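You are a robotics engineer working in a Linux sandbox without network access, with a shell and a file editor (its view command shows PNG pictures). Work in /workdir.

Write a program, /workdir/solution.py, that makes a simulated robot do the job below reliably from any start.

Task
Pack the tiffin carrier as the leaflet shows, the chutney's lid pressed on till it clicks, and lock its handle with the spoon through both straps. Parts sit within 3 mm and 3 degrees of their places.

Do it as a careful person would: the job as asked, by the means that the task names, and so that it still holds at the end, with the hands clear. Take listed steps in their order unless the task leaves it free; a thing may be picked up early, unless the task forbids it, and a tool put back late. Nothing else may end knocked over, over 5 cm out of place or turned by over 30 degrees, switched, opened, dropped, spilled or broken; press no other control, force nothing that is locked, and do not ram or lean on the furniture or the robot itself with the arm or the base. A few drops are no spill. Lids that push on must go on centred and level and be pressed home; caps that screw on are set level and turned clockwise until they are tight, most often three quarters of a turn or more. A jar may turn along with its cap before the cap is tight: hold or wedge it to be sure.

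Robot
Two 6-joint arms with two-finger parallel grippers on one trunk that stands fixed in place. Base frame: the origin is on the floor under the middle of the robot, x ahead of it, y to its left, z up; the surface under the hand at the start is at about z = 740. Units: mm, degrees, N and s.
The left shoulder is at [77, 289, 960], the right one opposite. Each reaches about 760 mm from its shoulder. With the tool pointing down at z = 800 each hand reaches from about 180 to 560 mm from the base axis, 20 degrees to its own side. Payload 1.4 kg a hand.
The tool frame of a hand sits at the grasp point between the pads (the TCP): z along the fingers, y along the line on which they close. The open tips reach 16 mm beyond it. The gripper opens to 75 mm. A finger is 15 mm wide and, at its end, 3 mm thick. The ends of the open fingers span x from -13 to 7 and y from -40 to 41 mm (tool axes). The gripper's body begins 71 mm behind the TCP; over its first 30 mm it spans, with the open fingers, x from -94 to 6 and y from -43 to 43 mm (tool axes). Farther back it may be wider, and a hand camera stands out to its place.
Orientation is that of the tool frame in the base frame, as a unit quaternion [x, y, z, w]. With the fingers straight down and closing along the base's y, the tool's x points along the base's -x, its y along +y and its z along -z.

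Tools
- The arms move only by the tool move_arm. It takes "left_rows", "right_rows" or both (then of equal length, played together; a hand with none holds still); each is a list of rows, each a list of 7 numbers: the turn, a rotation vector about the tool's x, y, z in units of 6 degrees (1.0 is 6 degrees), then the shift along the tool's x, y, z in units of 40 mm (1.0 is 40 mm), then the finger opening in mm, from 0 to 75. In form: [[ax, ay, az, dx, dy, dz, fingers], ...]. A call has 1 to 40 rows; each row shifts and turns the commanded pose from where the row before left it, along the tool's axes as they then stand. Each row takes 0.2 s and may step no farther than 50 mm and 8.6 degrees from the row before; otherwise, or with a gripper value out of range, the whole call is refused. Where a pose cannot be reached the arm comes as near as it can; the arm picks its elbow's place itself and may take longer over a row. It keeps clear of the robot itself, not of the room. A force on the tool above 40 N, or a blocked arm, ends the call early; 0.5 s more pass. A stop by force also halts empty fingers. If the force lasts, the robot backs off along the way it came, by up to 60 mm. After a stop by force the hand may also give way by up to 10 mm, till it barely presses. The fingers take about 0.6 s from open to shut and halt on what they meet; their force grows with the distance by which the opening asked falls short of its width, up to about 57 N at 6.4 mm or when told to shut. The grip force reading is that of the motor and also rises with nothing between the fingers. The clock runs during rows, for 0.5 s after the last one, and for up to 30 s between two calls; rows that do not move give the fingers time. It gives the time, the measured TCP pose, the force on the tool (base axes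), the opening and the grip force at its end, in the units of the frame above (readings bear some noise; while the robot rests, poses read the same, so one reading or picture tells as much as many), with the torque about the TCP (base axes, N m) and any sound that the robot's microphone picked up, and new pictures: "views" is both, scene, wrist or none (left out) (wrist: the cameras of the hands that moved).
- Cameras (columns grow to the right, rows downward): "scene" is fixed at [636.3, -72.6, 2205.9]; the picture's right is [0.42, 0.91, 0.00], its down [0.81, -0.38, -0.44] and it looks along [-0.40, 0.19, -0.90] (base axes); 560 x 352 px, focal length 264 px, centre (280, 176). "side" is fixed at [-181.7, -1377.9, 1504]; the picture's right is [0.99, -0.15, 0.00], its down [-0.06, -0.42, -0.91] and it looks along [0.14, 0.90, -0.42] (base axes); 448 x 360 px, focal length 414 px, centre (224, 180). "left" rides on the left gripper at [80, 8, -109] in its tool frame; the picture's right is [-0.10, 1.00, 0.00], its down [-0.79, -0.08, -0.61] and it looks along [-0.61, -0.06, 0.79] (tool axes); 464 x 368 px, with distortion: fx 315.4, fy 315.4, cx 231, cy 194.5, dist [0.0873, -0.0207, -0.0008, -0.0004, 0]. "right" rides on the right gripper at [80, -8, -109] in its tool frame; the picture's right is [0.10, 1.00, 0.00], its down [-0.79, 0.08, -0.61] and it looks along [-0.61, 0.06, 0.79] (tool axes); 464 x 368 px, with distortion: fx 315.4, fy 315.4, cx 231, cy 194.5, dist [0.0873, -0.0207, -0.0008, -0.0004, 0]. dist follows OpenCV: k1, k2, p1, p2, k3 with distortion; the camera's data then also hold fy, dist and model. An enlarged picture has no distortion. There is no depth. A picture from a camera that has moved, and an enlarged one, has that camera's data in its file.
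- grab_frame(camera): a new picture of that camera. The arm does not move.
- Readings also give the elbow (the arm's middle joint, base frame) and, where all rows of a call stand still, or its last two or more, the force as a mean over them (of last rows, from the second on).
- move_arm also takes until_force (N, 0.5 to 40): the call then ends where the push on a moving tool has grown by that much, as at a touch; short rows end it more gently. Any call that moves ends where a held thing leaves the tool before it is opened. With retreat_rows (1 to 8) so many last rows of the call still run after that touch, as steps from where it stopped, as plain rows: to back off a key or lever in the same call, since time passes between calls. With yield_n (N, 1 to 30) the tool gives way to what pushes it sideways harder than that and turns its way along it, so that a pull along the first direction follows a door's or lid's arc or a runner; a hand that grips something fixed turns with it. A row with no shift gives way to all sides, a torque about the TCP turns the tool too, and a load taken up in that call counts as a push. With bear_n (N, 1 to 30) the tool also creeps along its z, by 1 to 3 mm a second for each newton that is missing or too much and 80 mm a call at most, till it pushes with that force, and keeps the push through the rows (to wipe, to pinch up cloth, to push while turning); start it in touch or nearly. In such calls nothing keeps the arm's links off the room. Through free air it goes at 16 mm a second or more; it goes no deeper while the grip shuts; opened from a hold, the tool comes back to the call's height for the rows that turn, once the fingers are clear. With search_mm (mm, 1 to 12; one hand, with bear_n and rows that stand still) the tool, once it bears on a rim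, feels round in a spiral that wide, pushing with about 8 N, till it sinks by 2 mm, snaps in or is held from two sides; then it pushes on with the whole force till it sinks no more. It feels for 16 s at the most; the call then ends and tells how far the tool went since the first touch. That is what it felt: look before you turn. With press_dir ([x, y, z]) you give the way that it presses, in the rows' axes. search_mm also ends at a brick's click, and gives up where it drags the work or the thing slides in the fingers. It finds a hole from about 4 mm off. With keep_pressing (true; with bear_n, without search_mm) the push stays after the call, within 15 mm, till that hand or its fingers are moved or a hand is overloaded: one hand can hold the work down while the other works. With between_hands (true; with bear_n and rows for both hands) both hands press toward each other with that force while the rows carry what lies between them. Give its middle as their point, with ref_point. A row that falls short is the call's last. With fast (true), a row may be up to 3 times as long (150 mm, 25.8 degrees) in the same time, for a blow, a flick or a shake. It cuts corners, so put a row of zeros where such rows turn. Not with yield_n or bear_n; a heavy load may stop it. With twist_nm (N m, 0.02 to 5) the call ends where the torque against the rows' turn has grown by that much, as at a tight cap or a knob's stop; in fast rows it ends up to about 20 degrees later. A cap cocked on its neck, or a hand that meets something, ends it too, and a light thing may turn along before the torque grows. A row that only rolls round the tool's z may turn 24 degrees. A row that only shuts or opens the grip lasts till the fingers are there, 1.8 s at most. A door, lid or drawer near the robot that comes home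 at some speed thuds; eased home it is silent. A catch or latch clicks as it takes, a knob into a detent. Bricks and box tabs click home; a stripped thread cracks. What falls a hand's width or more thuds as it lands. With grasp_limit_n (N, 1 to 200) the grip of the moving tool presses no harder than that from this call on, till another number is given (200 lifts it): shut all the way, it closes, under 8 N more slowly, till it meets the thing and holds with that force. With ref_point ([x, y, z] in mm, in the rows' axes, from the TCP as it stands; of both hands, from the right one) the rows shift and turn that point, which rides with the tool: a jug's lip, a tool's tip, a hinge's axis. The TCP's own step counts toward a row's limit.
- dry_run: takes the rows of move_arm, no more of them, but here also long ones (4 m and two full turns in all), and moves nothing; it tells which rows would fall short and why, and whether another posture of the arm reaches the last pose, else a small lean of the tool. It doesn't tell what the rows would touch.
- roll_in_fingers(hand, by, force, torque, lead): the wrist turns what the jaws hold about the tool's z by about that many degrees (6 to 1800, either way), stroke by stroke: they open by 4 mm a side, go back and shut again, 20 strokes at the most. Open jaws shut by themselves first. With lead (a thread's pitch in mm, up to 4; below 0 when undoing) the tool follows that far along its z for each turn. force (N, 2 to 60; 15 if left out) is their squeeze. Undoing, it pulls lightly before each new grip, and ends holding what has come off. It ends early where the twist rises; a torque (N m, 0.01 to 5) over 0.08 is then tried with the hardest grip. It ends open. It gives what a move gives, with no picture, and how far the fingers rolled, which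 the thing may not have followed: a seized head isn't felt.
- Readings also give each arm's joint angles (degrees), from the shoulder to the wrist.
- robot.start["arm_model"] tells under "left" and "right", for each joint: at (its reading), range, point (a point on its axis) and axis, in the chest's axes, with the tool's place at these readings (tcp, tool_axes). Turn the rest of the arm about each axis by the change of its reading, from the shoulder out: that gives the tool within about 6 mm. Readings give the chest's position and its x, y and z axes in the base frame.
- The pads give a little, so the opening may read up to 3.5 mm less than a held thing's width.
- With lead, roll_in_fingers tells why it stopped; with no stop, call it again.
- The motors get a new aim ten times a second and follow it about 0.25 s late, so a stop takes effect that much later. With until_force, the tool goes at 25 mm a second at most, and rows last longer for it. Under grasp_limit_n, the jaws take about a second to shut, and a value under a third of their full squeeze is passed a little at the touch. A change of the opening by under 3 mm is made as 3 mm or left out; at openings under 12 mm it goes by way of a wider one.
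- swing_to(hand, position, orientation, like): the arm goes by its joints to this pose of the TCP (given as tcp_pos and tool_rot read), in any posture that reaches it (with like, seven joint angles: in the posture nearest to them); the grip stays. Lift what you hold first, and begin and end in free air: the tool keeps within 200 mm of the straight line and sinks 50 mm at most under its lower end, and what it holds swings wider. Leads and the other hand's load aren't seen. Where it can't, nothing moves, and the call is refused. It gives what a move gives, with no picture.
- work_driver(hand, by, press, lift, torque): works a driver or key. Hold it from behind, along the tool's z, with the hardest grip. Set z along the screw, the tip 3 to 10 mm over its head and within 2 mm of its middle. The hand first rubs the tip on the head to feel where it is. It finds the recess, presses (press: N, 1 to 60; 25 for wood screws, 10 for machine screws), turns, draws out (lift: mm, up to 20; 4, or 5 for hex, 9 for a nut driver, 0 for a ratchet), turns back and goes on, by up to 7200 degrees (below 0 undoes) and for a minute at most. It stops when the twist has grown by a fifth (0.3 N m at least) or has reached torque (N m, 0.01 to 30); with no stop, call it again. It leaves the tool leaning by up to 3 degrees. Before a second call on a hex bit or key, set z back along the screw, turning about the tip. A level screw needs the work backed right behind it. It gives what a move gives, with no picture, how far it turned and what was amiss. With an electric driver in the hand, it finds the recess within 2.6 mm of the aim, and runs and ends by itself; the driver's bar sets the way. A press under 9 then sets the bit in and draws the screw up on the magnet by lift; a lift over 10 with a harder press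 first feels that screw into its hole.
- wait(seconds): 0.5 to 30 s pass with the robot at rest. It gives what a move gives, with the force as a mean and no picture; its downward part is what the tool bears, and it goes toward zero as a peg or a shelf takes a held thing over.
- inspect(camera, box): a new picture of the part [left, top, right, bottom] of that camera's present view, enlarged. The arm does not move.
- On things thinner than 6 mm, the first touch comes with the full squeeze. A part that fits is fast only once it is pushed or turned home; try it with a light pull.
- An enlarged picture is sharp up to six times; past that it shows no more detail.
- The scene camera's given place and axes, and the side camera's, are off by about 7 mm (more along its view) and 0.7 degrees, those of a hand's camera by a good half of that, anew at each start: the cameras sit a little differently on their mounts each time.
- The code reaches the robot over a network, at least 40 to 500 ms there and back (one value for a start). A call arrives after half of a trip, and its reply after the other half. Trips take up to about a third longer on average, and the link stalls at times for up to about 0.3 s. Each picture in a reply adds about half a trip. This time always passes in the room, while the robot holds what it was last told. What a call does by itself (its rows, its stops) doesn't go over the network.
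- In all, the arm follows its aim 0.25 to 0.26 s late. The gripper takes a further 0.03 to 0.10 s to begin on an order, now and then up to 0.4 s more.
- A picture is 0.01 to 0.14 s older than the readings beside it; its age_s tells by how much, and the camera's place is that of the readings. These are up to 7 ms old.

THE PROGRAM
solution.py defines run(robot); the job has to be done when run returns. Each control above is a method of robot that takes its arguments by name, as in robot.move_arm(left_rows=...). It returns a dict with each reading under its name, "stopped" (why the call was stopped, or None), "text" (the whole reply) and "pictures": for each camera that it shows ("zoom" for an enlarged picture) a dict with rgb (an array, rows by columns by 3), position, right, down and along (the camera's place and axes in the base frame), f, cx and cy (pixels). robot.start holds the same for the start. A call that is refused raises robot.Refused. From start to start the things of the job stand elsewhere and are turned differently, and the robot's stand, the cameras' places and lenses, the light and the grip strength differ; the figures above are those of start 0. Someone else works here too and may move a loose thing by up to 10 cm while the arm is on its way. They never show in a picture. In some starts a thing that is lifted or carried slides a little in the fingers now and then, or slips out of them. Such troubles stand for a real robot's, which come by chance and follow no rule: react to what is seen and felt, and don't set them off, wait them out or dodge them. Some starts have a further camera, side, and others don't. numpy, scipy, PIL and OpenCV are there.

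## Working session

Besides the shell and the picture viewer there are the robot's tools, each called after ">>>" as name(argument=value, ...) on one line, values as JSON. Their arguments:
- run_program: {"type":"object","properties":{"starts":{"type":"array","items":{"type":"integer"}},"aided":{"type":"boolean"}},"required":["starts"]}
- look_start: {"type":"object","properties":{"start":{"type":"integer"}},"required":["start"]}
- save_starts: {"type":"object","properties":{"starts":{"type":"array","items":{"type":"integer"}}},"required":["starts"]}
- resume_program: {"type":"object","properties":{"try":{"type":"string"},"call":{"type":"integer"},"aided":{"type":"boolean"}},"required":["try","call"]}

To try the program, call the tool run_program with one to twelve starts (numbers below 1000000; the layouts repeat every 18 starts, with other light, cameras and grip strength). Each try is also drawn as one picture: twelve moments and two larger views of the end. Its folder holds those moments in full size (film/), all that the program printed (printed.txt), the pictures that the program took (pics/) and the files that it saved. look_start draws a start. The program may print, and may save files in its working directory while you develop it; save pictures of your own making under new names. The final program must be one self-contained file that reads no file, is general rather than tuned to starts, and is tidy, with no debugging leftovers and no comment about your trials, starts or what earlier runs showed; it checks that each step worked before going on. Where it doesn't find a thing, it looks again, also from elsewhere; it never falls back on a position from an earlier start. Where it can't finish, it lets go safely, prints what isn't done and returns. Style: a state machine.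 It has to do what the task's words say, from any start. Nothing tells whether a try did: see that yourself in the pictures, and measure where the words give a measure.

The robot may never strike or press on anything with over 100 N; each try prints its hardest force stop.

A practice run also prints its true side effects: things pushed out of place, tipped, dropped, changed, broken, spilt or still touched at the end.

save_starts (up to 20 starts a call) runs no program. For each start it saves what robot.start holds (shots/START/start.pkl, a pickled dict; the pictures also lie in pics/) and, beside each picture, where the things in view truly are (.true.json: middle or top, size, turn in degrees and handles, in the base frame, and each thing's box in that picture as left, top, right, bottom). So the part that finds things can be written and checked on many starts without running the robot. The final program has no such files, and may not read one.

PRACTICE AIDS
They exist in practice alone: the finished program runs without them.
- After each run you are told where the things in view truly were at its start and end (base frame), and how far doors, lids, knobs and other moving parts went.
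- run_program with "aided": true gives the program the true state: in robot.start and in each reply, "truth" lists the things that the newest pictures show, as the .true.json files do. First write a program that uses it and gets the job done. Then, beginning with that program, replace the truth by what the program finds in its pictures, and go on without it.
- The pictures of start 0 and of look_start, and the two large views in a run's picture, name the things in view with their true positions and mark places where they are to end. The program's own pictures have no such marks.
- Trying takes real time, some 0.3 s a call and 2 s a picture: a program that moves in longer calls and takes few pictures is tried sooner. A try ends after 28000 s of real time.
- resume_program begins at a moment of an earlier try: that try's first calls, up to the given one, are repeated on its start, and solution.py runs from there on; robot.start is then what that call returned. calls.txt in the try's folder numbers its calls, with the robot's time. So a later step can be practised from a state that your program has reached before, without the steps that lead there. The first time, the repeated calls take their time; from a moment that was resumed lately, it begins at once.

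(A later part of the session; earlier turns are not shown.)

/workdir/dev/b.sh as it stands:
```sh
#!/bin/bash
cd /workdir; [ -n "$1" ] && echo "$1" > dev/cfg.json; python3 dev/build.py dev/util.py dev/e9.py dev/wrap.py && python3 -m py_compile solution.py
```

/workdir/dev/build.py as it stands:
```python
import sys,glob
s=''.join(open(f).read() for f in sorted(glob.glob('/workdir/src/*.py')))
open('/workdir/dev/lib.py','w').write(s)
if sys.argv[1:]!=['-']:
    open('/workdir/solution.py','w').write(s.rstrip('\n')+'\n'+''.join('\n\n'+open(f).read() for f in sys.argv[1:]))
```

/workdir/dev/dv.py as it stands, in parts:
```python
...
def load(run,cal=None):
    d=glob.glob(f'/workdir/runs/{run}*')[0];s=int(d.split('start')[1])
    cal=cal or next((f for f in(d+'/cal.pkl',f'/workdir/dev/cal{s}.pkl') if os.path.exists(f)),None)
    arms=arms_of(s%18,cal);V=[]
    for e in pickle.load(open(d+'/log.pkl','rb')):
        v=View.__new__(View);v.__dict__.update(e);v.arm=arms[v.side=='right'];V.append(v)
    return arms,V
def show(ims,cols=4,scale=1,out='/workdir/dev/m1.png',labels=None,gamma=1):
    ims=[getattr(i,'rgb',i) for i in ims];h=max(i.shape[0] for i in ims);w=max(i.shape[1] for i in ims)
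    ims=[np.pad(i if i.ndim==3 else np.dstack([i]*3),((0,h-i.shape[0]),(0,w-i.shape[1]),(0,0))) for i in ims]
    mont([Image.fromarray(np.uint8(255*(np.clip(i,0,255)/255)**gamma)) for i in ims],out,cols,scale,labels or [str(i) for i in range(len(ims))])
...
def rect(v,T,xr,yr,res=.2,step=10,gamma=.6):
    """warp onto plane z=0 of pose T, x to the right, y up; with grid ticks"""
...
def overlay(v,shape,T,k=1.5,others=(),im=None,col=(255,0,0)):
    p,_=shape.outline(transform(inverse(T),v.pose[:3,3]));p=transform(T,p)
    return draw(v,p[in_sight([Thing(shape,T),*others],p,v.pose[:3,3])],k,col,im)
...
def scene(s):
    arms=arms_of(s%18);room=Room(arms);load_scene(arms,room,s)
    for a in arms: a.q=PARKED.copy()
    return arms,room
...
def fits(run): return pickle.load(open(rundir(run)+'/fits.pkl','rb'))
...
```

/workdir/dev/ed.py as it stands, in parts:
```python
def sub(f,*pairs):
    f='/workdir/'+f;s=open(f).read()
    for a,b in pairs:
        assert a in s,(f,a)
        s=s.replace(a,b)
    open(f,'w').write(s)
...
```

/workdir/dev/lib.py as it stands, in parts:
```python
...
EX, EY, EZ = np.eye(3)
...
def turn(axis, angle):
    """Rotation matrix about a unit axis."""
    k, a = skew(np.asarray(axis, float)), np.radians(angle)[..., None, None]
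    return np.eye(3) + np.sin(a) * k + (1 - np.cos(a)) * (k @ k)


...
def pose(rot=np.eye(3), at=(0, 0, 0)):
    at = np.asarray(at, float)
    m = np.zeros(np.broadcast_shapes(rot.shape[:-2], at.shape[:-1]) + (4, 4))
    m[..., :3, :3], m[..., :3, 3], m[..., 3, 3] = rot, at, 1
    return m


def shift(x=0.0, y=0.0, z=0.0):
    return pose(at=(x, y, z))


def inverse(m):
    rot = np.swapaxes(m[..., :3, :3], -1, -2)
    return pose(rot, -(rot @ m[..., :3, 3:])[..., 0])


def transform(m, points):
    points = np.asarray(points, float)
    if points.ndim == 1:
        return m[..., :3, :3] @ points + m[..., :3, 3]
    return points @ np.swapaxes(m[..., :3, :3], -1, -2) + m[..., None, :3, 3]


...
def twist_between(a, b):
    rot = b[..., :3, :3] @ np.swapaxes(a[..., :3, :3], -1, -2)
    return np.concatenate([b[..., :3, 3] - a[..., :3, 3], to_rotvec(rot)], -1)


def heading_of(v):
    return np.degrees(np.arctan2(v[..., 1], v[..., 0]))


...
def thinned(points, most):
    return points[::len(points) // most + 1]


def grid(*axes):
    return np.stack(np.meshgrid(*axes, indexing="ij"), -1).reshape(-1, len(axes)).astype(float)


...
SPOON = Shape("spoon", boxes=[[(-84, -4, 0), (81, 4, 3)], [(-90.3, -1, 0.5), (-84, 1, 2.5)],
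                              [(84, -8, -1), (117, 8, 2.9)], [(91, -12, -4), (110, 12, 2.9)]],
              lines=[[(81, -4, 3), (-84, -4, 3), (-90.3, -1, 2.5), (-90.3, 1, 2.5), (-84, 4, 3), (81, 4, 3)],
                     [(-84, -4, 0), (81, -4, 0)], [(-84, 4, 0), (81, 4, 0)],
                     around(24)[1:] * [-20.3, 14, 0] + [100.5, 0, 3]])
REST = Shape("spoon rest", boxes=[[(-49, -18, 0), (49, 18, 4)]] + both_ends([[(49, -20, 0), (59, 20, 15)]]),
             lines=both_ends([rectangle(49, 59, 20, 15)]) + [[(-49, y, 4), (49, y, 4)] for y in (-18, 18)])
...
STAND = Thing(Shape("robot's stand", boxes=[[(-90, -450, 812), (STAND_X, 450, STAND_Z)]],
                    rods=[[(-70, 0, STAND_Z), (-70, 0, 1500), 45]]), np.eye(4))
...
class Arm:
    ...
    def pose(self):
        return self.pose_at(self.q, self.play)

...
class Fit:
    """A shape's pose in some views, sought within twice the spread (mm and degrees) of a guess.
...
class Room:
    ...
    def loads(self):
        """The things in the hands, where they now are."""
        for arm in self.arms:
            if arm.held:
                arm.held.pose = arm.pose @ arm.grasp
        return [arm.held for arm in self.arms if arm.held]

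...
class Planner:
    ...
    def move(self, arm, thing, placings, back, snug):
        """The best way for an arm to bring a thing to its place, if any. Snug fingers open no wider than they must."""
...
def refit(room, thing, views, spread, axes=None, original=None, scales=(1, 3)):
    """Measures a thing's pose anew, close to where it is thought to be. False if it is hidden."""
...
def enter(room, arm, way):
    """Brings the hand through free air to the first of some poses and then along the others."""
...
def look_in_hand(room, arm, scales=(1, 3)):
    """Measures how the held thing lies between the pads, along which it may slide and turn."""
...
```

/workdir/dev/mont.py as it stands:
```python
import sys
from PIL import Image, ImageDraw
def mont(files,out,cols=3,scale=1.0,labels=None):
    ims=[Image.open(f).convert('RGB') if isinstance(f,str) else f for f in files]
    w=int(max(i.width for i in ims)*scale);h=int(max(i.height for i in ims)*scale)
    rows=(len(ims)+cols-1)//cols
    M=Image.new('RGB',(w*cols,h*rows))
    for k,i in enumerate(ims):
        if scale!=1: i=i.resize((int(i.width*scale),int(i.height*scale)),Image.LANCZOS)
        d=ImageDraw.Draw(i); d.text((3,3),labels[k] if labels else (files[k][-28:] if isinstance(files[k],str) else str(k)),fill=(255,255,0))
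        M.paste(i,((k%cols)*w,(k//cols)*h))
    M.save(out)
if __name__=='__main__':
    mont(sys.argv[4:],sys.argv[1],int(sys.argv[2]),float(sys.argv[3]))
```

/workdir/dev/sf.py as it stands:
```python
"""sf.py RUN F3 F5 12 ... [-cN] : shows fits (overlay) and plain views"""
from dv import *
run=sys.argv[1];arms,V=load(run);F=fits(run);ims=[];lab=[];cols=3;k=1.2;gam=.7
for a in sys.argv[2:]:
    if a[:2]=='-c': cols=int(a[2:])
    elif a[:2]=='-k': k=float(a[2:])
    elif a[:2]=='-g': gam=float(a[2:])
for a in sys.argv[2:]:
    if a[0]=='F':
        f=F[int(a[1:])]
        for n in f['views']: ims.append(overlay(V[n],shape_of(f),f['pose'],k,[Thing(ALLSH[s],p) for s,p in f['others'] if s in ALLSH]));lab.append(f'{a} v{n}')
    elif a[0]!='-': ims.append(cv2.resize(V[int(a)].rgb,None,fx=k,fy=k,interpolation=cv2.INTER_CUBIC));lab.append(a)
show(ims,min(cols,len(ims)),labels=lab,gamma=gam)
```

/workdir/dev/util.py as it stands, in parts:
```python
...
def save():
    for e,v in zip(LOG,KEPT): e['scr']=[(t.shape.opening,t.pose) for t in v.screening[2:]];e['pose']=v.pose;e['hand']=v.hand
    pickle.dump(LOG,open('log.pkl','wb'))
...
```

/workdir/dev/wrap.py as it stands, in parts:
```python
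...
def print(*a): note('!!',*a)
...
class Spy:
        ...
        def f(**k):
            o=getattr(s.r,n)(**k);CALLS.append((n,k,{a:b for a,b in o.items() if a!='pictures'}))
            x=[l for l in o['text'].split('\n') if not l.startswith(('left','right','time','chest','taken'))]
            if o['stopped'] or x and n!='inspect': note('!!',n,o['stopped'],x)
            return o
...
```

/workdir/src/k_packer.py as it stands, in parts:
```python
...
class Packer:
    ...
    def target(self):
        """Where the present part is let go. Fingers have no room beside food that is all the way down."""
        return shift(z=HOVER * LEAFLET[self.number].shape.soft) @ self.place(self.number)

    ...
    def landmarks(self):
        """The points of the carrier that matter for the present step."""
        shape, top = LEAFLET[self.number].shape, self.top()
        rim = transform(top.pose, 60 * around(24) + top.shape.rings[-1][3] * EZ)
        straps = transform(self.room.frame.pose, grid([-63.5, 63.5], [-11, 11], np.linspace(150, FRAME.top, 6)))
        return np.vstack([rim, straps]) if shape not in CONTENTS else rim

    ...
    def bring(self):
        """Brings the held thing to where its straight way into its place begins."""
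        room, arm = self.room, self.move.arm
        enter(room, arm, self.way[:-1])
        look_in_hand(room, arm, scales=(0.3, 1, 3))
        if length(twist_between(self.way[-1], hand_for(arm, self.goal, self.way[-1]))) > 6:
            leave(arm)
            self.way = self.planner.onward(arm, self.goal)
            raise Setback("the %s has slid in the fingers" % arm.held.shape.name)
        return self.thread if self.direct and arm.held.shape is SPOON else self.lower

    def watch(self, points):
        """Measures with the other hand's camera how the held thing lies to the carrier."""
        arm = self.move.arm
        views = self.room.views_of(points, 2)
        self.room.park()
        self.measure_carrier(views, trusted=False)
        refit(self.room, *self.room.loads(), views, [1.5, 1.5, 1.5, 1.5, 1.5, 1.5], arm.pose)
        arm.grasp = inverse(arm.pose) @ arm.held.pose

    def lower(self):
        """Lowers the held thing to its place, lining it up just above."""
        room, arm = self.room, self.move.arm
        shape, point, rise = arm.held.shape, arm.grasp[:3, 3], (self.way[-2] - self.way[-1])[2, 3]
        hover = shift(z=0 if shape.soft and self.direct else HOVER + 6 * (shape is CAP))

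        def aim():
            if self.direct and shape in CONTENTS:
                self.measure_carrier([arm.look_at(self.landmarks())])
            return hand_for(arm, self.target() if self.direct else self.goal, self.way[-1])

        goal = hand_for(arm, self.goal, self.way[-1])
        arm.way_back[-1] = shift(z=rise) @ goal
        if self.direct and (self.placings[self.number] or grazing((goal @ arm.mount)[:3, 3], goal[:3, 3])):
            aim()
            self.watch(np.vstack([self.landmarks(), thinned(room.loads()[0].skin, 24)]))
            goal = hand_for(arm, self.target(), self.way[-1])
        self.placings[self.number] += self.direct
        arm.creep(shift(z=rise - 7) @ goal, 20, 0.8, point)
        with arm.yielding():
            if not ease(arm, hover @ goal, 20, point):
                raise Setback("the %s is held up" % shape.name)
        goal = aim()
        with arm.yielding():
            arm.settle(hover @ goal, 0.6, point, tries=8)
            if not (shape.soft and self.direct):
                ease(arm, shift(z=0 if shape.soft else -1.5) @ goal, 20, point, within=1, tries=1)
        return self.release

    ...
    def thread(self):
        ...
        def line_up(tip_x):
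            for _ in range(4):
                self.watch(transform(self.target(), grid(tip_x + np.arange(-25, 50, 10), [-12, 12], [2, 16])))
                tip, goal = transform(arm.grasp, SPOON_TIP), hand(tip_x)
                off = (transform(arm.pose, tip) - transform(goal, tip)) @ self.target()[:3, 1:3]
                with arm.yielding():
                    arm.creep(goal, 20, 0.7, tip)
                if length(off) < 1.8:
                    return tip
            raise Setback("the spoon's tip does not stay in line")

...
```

```bash
cd /workdir/dev; export OMP_NUM_THREADS=1 OPENBLAS_NUM_THREADS=1; cat > t1.py <<'E'
from dv import *
ims=[]
for run,k in(('036',0),('035',2),('035',5)):
    arms,V=load(run);F=fits(run);f=F[k]
    ax=f['axes']
    ax=pose(ax[:3,:3],transform(f['guess'],[100.5,0,2]))
    v=V[f['views'][0]];v.screening=[STAND];best=None
    for pit in(-15,-10,-5,0,5):
        g=f['guess']@shift(100.5,0,2)@pose(turn(EY,pit))@shift(-100.5,0,-2)
        r=Fit(SPOON,g,[v],np.array([3,.3,3,1,2,1]),[],ax);print(run,pit,twist_between(f['guess'],r.pose),(transform(r.pose,[100.5,0,2])-ax[:3,3])@ax[:3,:3],round(r.support,2))
        if best is None or r.support>best.support: best=r
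    ims.append(overlay(v,SPOON,best.pose,1.3))
show(ims,3,gamma=.7)
E
python3 t1.py
```

```text
036 -15 [  0.47  -4.78 -17.05  -8.72  -2.16   0.39] [ 3.59 -0.03 -0.15] 0.85
036 -10 [  0.68  -5.45 -13.72  -6.96  -1.35   0.28] [ 4.65 -0.01 -0.74] 0.92
036 -5 [ -0.01  -1.6  -13.14  -5.4   -0.83   0.27] [2.41 0.12 2.82] 0.92
036 0 [-2.5  -3.76 11.89  5.8   0.32  1.72] [ 1.79 -0.05 -2.87] 0.79
036 5 [-2.76 -2.5  12.64  6.71  0.42  1.73] [ 0.86  0.01 -1.49] 0.82
035 -15 [  0.5    0.13 -13.28  -8.9    0.84  -0.29] [-2.43 -0.34 -1.32] 0.72
035 -10 [ 0.94  0.79 -6.59 -4.52  0.7  -0.58] [-1.7  -0.11 -0.66] 0.86
035 -5 [ 1.01  0.55 -2.78 -1.01 -0.11 -0.6 ] [-0.12  0.14  1.16] 0.92
035 0 [ 0.98  2.14 -0.82  0.48  0.25 -0.59] [-1.23  0.2   2.4 ] 0.91
035 5 [ 0.98  1.29  0.05  0.06  0.54 -0.57] [-1.15  0.02  0.59] 0.98
035 -15 [ -0.98  -0.91 -15.92  -9.89  -2.14   0.58] [-1.87  0.03 -0.99] 0.82
035 -10 [ 0.71 -4.48 -5.31 -4.39 -1.59 -0.08] [ 2.46  0.14 -4.2 ] 0.85
035 -5 [-0.28 -0.02 -2.32 -1.29  0.33  0.1 ] [-0.02  0.08  0.22] 0.92
035 0 [-0.06  0.18  2.27  1.89  0.14 -0.11] [0.29 0.3  0.99] 0.95
035 5 [-0.82  4.23  0.79  2.22  0.25 -0.08] [-2.58  0.42  4.63] 0.99
```

View /workdir/dev/m1.png

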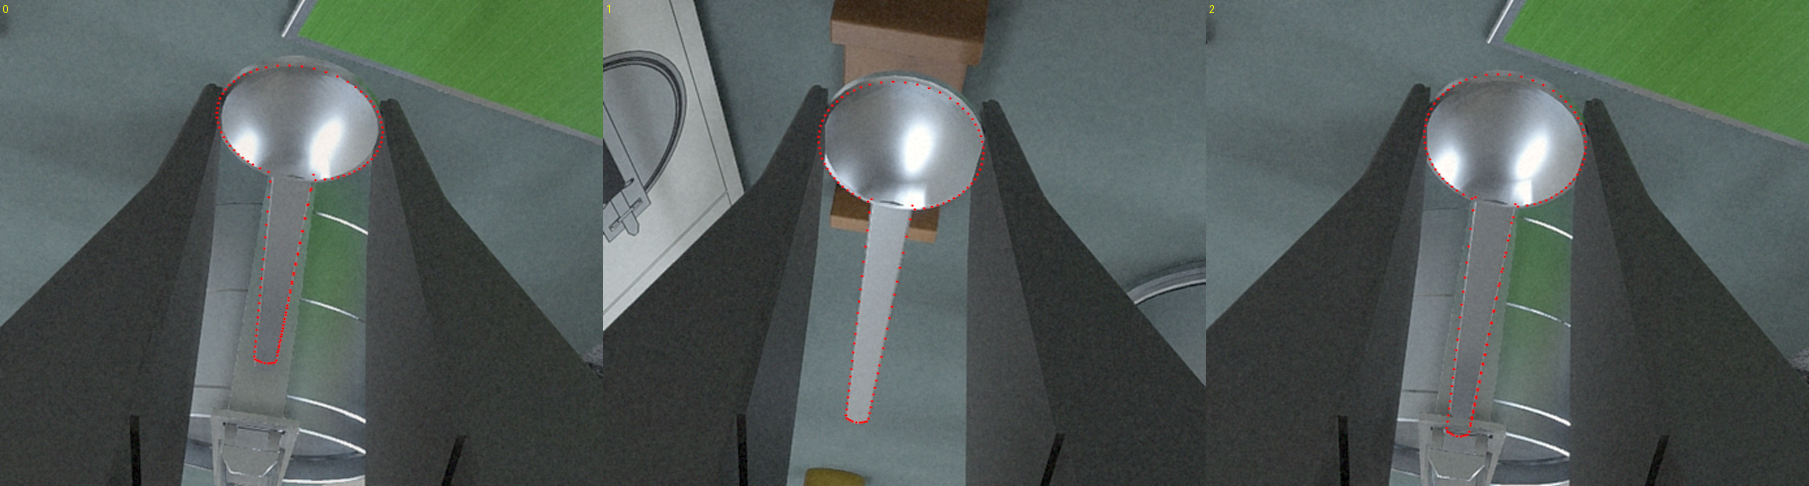

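```bash
cd /workdir/dev; cat > t2.py <<'E'
from ed import *
f='../src/k_packer.py'
sub(f,
('''        enter(room, arm, self.way[:-1])
        look_in_hand(room, arm, scales=(0.3, 1, 3))
''','''        enter(room, arm, self.way[:-1])
        threading = self.direct and arm.held.shape is SPOON
        if threading:
            self.watch()
        else:
            look_in_hand(room, arm, scales=(0.3, 1, 3))
'''),
('return self.thread if self.direct and arm.held.shape is SPOON else self.lower','return self.thread if threading else self.lower'),
('''    def watch(self, points):
        """Measures with the other hand's camera how the held thing lies to the carrier."""
        arm = self.move.arm
''','''    def watch(self):
        """Measures with the other hand's camera how the held thing lies to the carrier."""
        arm, (thing,) = self.move.arm, self.room.loads()
        points = np.vstack([self.landmarks(), thinned(thing.skin, 24)])
        if thing.shape is SPOON:
            points = transform(thing.pose, grid(np.r_[-120:-60:10, -60:101:40], [-8, 8], [4, 14]))
'''),
('refit(self.room, *self.room.loads(), views, [1.5, 1.5, 1.5, 1.5, 1.5, 1.5], arm.pose)\n        arm.grasp = inverse(arm.pose) @ arm.held.pose','refit(self.room, thing, views, [1.5, 1.5, 1.5, 1.5, 1.5, 1.5], arm.pose)\n        arm.grasp = inverse(arm.pose) @ thing.pose'),
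('self.watch(np.vstack([self.landmarks(), thinned(room.loads()[0].skin, 24)]))','self.watch()'),
('self.watch(transform(self.target(), grid(tip_x + np.arange(-25, 50, 10), [-12, 12], [2, 16])))','self.watch()'),
)
E
cat ed.py; python3 t2.py; cd ..; dev/b.sh '{"resume":["034",1172],"setbacks":1}'
```

```text
def sub(f,*pairs):
    f='/workdir/'+f;s=open(f).read()
    for a,b in pairs:
        assert a in s,(f,a)
        s=s.replace(a,b)
    open(f,'w').write(s)
def between(f,a,b,new):
    f='/workdir/'+f;s=open(f).read();i=s.index(a);j=s.index(b,i+1) if b else len(s)
    open(f,'w').write(s[:i]+new+s[j:])Traceback (most recent call last):
  File "/workdir/dev/t2.py", line 3, in <module>
    sub(f,
    ~~~^^^
    ('''        enter(room, arm, self.way[:-1])
    ^^^^^^^^^^^^^^^^^^^^^^^^^^^^^^^^^^^^^^^^^^^
    ...<21 lines>...
    ('self.watch(transform(self.target(), grid(tip_x + np.arange(-25, 50, 10), [-12, 12], [2, 16])))','self.watch()'),
    ^^^^^^^^^^^^^^^^^^^^^^^^^^^^^^^^^^^^^^^^^^^^^^^^^^^^^^^^^^^^^^^^^^^^^^^^^^^^^^^^^^^^^^^^^^^^^^^^^^^^^^^^^^^^^^^^^^
    )
    ^
  File "/workdir/dev/ed.py", line 2, in sub
    f='/workdir/'+f;s=open(f).read()
                      ~~~~^^^
FileNotFoundError: [Errno 2] No such file or directory: '/workdir/../src/k_packer.py'
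```

```bash
cd /workdir/dev; sed -i "s#../src/#src/#" t2.py; python3 t2.py; cd ..; dev/b.sh '{"resume":["034",1172],"setbacks":1}'
```

```text
(no output)
```

>>> resume_program(try="034_start0", call=1172)

```text
start 0: the program ran to its end; ended at 2505 s after 105 calls; force stops 0; side effects: tf spoon is still touched; tf spoon does not stay where it was left; picture: runs/037_start0/film.png
truly, at the start (base frame, mm): carrier frame middle [400.0, 45.0, 824.0], turned -77.0 degrees; tiffin tin middle [242.0, 222.0, 763.0], turned 77.0 degrees; tiffin tin middle [258.0, 403.0, 763.0], turned 105.0 degrees; tiffin tin middle [424.0, 420.0, 763.0], turned 96.0 degrees; shallow tiffin lid middle [396.0, 254.0, 748.0], turned 90.0 degrees; fried paddu dumpling middle [223.0, -103.0, 757.0], turned -90.0 degrees; fried paddu dumpling middle [301.0, -208.0, 757.0], turned -8.0 degrees; fried paddu dumpling middle [393.0, -349.0, 753.0], turned -135.0 degrees; fried paddu dumpling middle [550.0, -273.0, 753.0], turned 15.0 degrees; small idli middle [297.0, -79.0, 754.0], turned 14.0 degrees; small idli middle [204.0, -273.0, 754.0], turned 3.0 degrees; small idli middle [391.0, -93.0, 754.0], turned -115.0 degrees; boondi laddu middle [376.0, -195.0, 759.0], turned 169.0 degrees; boondi laddu middle [503.0, -190.0, 755.0], turned 53.0 degrees; chutney cup middle [225.0, 79.0, 754.0], turned 62.0 degrees; carrier handle middle [558.0, 207.0, 763.0], turned 84.0 degrees
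truly, at the end (base frame, mm): carrier frame middle [401.0, 44.0, 824.0], turned -79.0 degrees; tiffin tin middle [402.0, 42.0, 851.0], turned -47.0 degrees; tiffin tin middle [402.0, 43.0, 767.0], turned -84.0 degrees; tiffin tin middle [403.0, 42.0, 809.0], turned 87.0 degrees; shallow tiffin lid middle [403.0, 42.0, 878.0], turned 92.0 degrees; carrier handle middle [401.0, 45.0, 910.0], turned 101.0 degrees; long locking spoon middle [437.0, -150.0, 885.0], turned -78.0 degrees; leaf-lined tray middle [296.0, -190.0, 742.0], turned -95.0 degrees; spoon rest middle [572.0, -73.0, 748.0], turned -90.0 degrees; leaflet middle [722.0, 23.0, 873.0], turned -88.0 degrees; noodle sieve middle [443.0, 615.0, 746.0], turned 90.0 degrees; teak piston middle [518.0, 615.0, 753.0], turned 90.0 degrees; barrel cap middle [588.0, 560.0, 761.0], turned 90.0 degrees
```

```bash
cd /workdir; cat runs/037_start0/trace.txt | cut -c1-150
```

```text
1172 -- choose 0
1174 == MOVE 16 spoon r 90,25,-5 101,25,-5 m-0.5 
1175 fingers r (44,) 43.9 0.0
1177 F0 spoon [0] [573.7 -63.9 755.6] d [1.1 -1.1 0.6 0 0 0.1] sup 0.98 seen 0.86 [0.1 0.4 0.4 0 0 0.1]
1182 settle 1.0 r [571.4 -178.4 794.7] [-0.5 -0.7 -0.6 0.3 0.4 0.2] F [-2.2 -1.1 -0.9]
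1183 F1 spoon [1] [573.6 -61.8 755.4] d [-0.1 1.1 0.4 0 0 0.1] sup 1.00 seen 0.86 [0.1 0.5 0.3 0 0 0.1]
1188 settle 2.3 r [571.9 -174.3 780.5] [-1.2 -0.6 -1.8 0.2 0 -0.2] F [-3.1 -0.7 -1.6]
1191 settle 0.9 r [573 -169.4 766.8] [-0.4 -0.7 0.5 -0.4 -0.5 -0.2] F [-2.4 -0.2 0.6]
1192 fingers r (19, 200) 25.7 55.0
1194 settle 1.1 r [570.8 -179 803.9] [0.3 0.4 -1 -0.2 0.2 -0.3] F [0.9 1.6 -2.4]
1195 settle 1.4 r [569.5 -188.1 829.] [-0.6 -0.4 -1.2 -0.4 0.3 0.] F [-0.6 -0.2 -2.6]
1197 F2 spoon [2] [568.5 -80.3 820.3] d [-0.4 0.4 0.2 0 1.3 0.2] sup 1.00 seen 0.65 [0.4 0.1 0.6 0.5 0.1 0.3]
1197 -- sight 1
1200 F3 frame [3] [401.7 43.2 739.7] d [-0.2 0.8 0.7 0 0 -0.3] sup 0.93 seen 0.38 [0.1 0.2 0.4 0 0 0.1]
1200 F4 frame [3] [401.7 43.2 739.7] d [0 0 0 0 0 -0.3] sup 0.94 seen 0.39 [0.1 0.1 0 0 0 0.1]
1200 -- bring 2
1207 F5 frame [4] [401.6 42.7 739.7] d [-0.1 -0.6 0 0 0 -0.] sup 0.99 seen 0.23 [0.8 0.1 1 0 0 0.6]
1207 F6 frame [5] [402.7 43.9 739.7] d [1.1 0.7 0 0 0 0.1] sup 0.90 seen 0.19 [1 0.5 1 0 0 1.]
1207 F7 frame [4, 5] [401.8 43.2 739.7] d [0.1 0 0 0 0 -0.2] sup 0.95 seen 0.43 [0.5 0.1 0 0 0 0.5]
1207 F8 spoon [4, 5] [432 -132.7 889.2] d [-1.1 0.4 -0.5 -0.5 -0.2 -0.3] sup 0.96 seen 1.43 [0.5 0.3 0.3 1 0.2 0.5]
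1207 -- thread 5
1212 F9 frame [6] [402.2 43.2 739.8] d [0.5 -0.1 0.1 0 0 0.5] sup 0.91 seen 0.22 [0.8 0.2 1 0 0 0.7]
1212 F10 frame [7] [402.3 43.9 739.8] d [0.6 0.7 0.1 0 0 -0.1] sup 0.98 seen 0.19 [1 0.5 1 0 0 1.]
1212 F11 frame [6, 7] [401.7 43.3 739.7] d [0 0 0 0 0 0.1] sup 0.93 seen 0.42 [0.5 0.2 0 0 0 0.5]
1212 F12 spoon [6, 7] [432.2 -132.9 886.7] d [0.2 -0.2 -2.5 -1.1 -0.4 -0.1] sup 0.99 seen 1.44 [0.5 0.3 0.3 1.1 0.2 0.5]
1223 settle 0.9 r [455.4 -234 903.2] [0.5 0.5 -0.7 0.1 -0.3 0.4] F [-2.1 1.2 -1.3]
1228 F13 frame [8] [402.7 42.9 739.9] d [1 -0.4 0.2 0 0 -0.1] sup 0.95 seen 0.20 [0.9 0.3 1 0 0 0.6]
1228 F14 frame [9] [401.5 42.9 739.6] d [-0.2 -0.3 -0.1 0 0 0.5] sup 0.98 seen 0.19 [0.8 0.6 0.9 0 0 0.8]
1228 F15 frame [8, 9] [401.8 43.2 739.7] d [0 0 0 0 0 0.2] sup 0.97 seen 0.39 [0.5 0.2 0 0 0 0.5]
1228 F16 spoon [8, 9] [434.8 -128.3 887.9] d [0.4 -0.8 -3.8 -1.7 -0.7 -0.2] sup 0.94 seen 1.42 [0.4 0.2 0.2 0.9 0.1 0.5]
1233 settle 0.7 r [456.5 -233.4 903.5] [-0.4 -0.2 -0.9 0.3 0.1 0.1] F [-3.4 0 -1.4]
1238 F17 frame [10] [402.1 43 739.9] d [0.4 -0.2 0.2 0 0 -0.3] sup 0.97 seen 0.19 [0.8 0.4 0.9 0 0 0.7]
1238 F18 frame [11] [401.9 43.7 739.7] d [0.1 0.5 0 0 0 0.2] sup 0.97 seen 0.19 [0.9 0.6 1 0 0 0.9]
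1238 F19 frame [10, 11] [401.8 43.2 739.7] d [0 0 0 0 0 -0.1] sup 0.96 seen 0.38 [0.5 0.2 0 0 0 0.5]
1238 F20 spoon [10, 11] [435.4 -127.9 889.6] d [0.7 0.1 -2.2 -0.7 -0.6 0.5] sup 0.95 seen 1.33 [0.5 0.3 0.3 1 0.2 0.6]
1239 settle 0.6 r [454.3 -234 904.2] [-0.4 -0.6 0.6 -0.2 0.1 -0.1] F [-0.8 1.5 -2.1]
1244 F21 frame [12] [399.9 42.7 739.5] d [-1.8 -0.5 -0.2 0 0 1.1] sup 0.96 seen 0.29 [1.2 0.3 1 0 0 0.5]
1244 F22 frame [13] [402.4 43.6 739.8] d [0.7 0.4 0.1 0 0 0.3] sup 0.99 seen 0.17 [1 0.7 0.9 0 0 1.]
1244 F23 frame [12, 13] [401.4 43.1 739.7] d [-0.4 -0.1 0 0 0 0.7] sup 0.97 seen 0.45 [0.5 0.1 0 0 0 0.5]
1244 F24 spoon [12, 13] [434.7 -127.2 894.1] d [0 1.4 1.6 -0.8 0.6 -0.] sup 0.91 seen 1.40 [0.5 0.3 0.2 1 0.2 0.6]
1247 settle 0.5 r [457.2 -234.9 901.3] [0.6 -0.3 -0.1 0.1 -0.1 0.1] F [-1.3 -0.3 -0.3]
1249 settle 0.6 r [456.2 -227.7 901.3] [0 -0.4 0.3 0 0 -0.1] F [0.8 0.4 -0.1]
1254 settle 2.8 r [454.5 -220.1 901.3] [1 -2 -0.1 -0.5 0.1 -0.] F [3.3 -1.7 -0.1]
1259 settle 12.6 r [452.8 -212.6 901.3] [2.5 -8.1 -2.3 -1.8 -0.5 -0.3] F [0.6 -2.3 -0.1]
1259 !! Setback: the spoon is held up
1259 -- recover 16
1260 fingers r (19.0, 200) 25.7 54.4
1262 settle 3.6 r [458.4 -240.8 901.3] [1.8 0.8 3 -0.5 -0.6 0.] F [-2.8 0.5 -1.6]
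1264 -- sight 16
1267 F25 frame [14] [402.4 43.9 740.2] d [1 0.8 0.5 0 0 -0.5] sup 0.95 seen 0.38 [0.1 0.2 0.4 0 0 0.1]
1267 F26 frame [14] [402.4 43.8 740.2] d [0 0 0 0 0 -0.5] sup 0.94 seen 0.38 [0.1 0.1 0 0 0 0.1]
1267 -- bring 17
1274 F27 frame [15] [401.6 43.4 740.2] d [-0.8 -0.5 0 0 0 0.4] sup 0.97 seen 0.22 [0.8 0.2 1 0 0 0.6]
1274 F28 frame [16] [402.4 44.8 739.8] d [0 1 -0.4 0 0 0.4] sup 0.98 seen 0.13 [0.9 0.7 0.9 0 0 0.9]
1274 F29 frame [15, 16] [402.4 43.9 740.2] d [0 0 0 0 0 0.3] sup 0.97 seen 0.37 [0.5 0.1 0 0 0 0.5]
1274 F30 spoon [15, 16] [436.2 -131.2 880.6] d [-1.5 -1 -2.2 -1.3 0.9 -0.1] sup 0.92 seen 1.48 [0.5 0.2 0.3 0.9 0.2 0.6]
1275 settle 1.6 r [457.1 -237.9 901.3] [-0.1 0.5 -1.5 -0.1 0.1 0.] F [3.5 -0.2 0.1]
1277 !! Setback: the spoon has slid in the fingers
```

```bash
cd /workdir/dev; export OMP_NUM_THREADS=1 OPENBLAS_NUM_THREADS=1; python3 sf.py 037 F8 F24 -k2 -c2; sed -n 1197,1277p ../runs/037_start0/calls.txt | grep inspect | tr '\n' ' '
```

```text
1197 2319.3 s inspect 1199 2325.9 s inspect 1204 2341.8 s inspect 1206 2347.3 s inspect 1209 2359.1 s inspect 1211 2363.5 s inspect 1225 2387.7 s inspect 1227 2395.8 s inspect 1235 2412.5 s inspect 1237 2420.1 s inspect 1241 2433.6 s inspect 1243 2438.3 s inspect 1266 2477.6 s inspect 1271 2491.0 s inspect 1273 2495.1 s inspect 
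```

View /workdir/dev/m1.png

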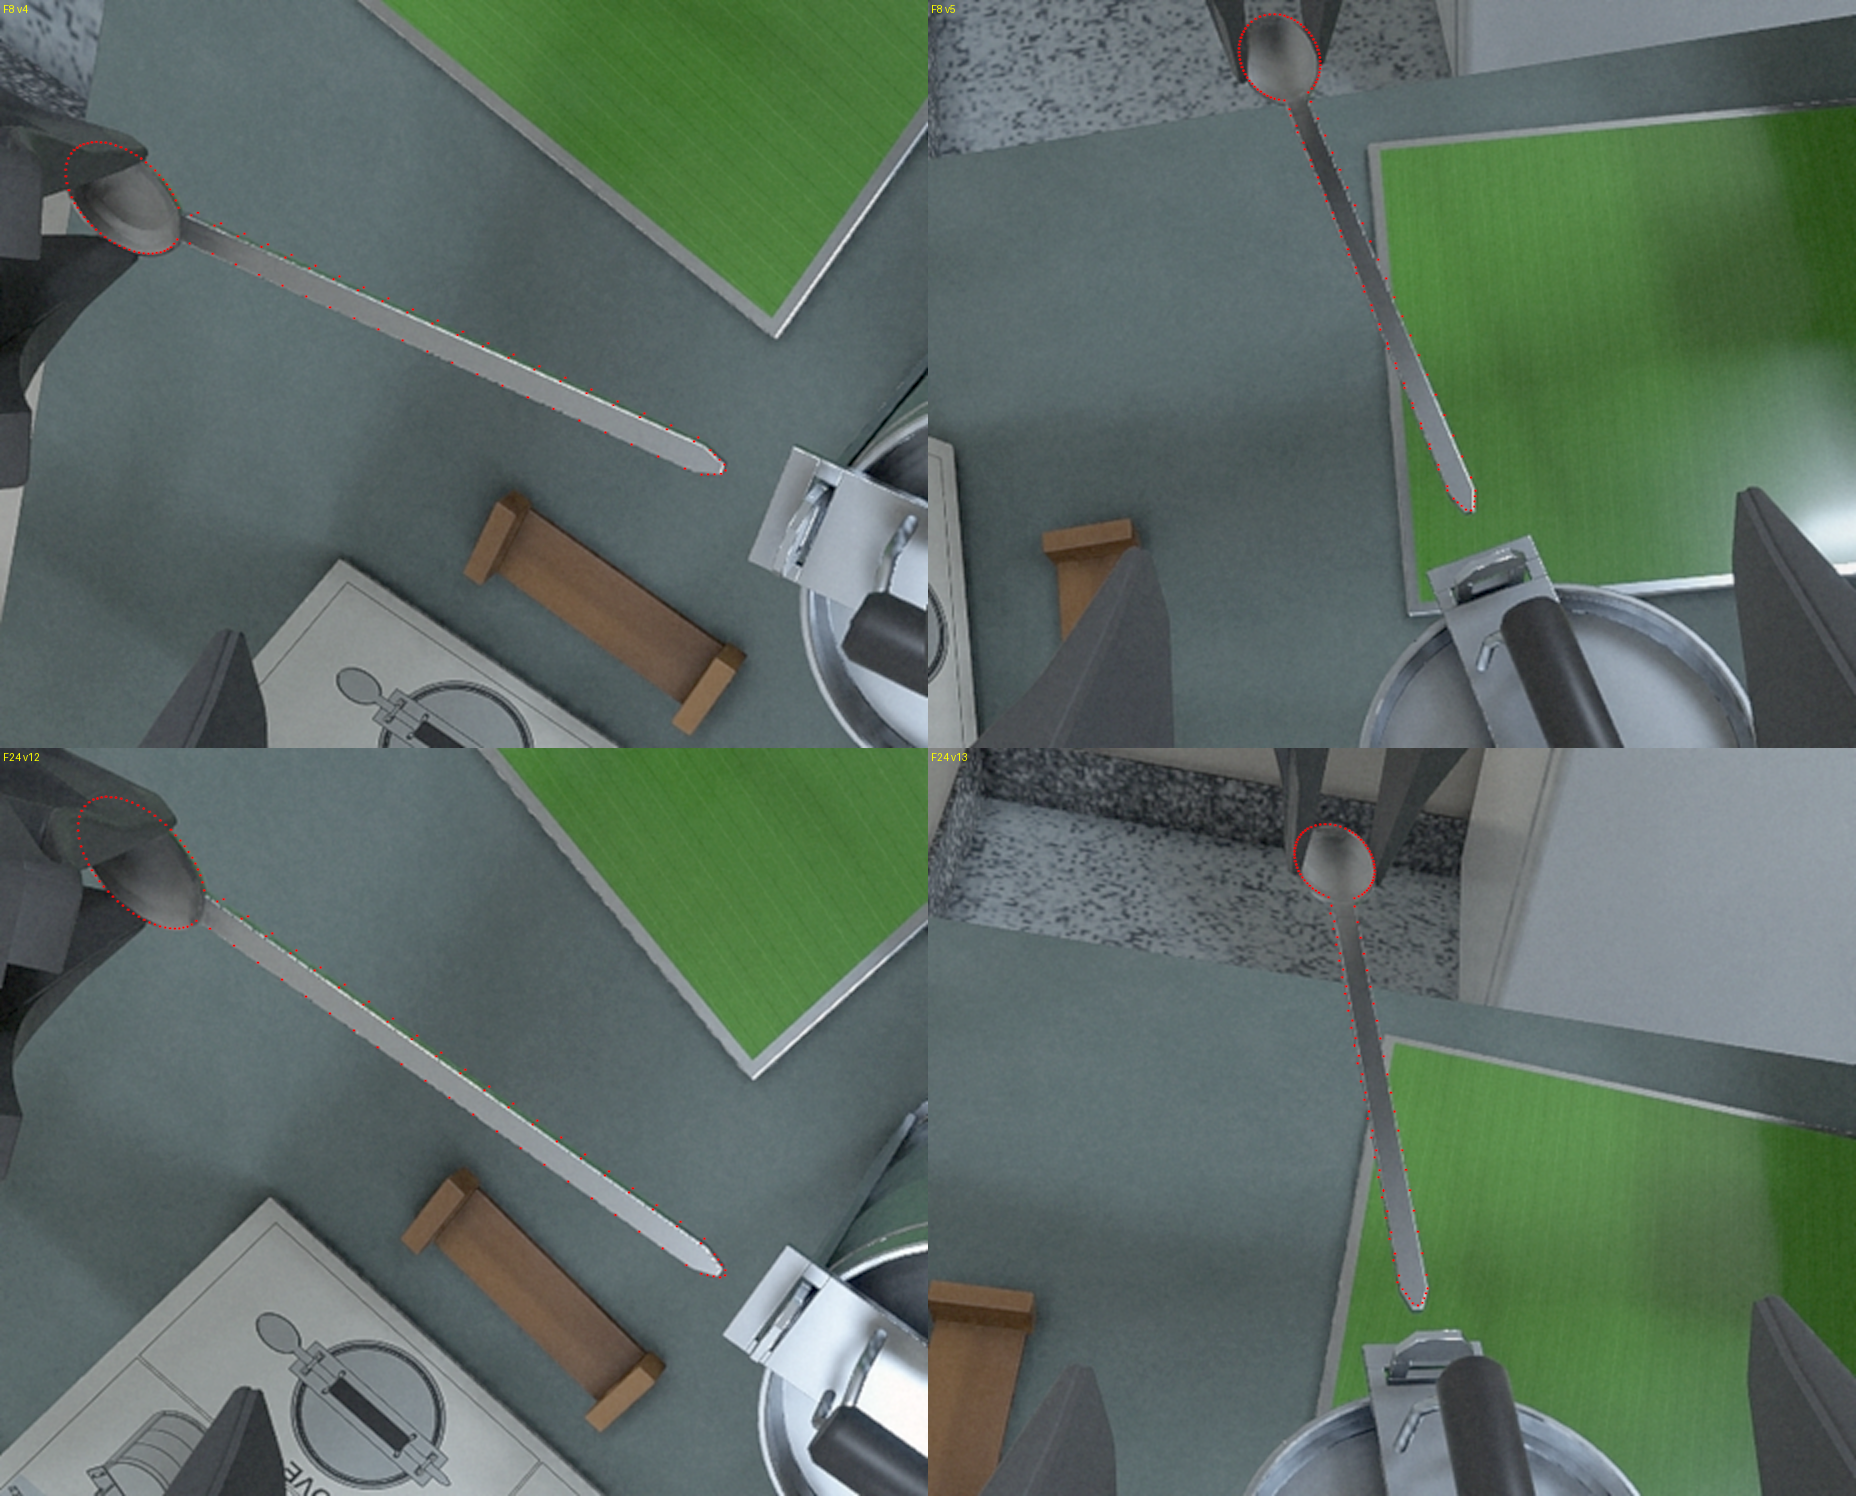

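```bash
cd /workdir/dev; export OMP_NUM_THREADS=1 OPENBLAS_NUM_THREADS=1; cat > t1.py <<'E'
from dv import *
arms,V=load('037');F=fits('037')
a=rect(V[4],F[8]['pose']@shift(z=3),(-100,125),(-16,16),.15,10)
b=rect(V[0],F[0]['pose']@shift(z=3),(-100,125),(-16,16),.15,10)
arms,V=load('035');F=fits('035')
c=np.hstack([overlay(V[n],SPOON,F[9]['pose'],1.6) for n in(5,6)]);c=np.uint8(255*(c/255)**.7)
w=max(a.shape[1],c.shape[1])
Image.fromarray(np.vstack([np.pad(i,((0,0),(0,w-i.shape[1]),(0,0))) for i in(a,b,c)])).save('m1.png')
for s in(0,3,4,7,8,11,13,17):
    arms,room=scene(s);T={t.shape:t for t in room.things}
    print(s,T[SPOON].pose[:3,3],round(heading_of(T[SPOON].pose[:3,0])),transform(inverse(T[SPOON].pose),T[REST].pose[:3,3]) if REST in T else None)
E
python3 t1.py
```

```text
0 [572.58 -62.8  754.94] -90 [  9.74  -0.91 -14.34]
3 [ 657.53 -231.42  755.02] -89 [ 10.54  -7.49 -13.74]
4 [ 599.65 -129.13  755.01] -97 [ 10.26  -8.11 -13.23]
7 [517.43 -29.64 755.01] -95 [  9.59  -0.98 -14.22]
8 [617.45 -59.06 754.86] -106 [  9.95  -0.63 -14.66]
11 [ 648.31 -154.99  755.18] -91 [ 10.63  -1.06 -14.21]
13 [571.19 -86.56 755.67] -73 [ 10.02  -0.39 -15.26]
17 [ 566.75 -118.8   756.44] -101 [  9.75  -0.46 -15.47]
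```

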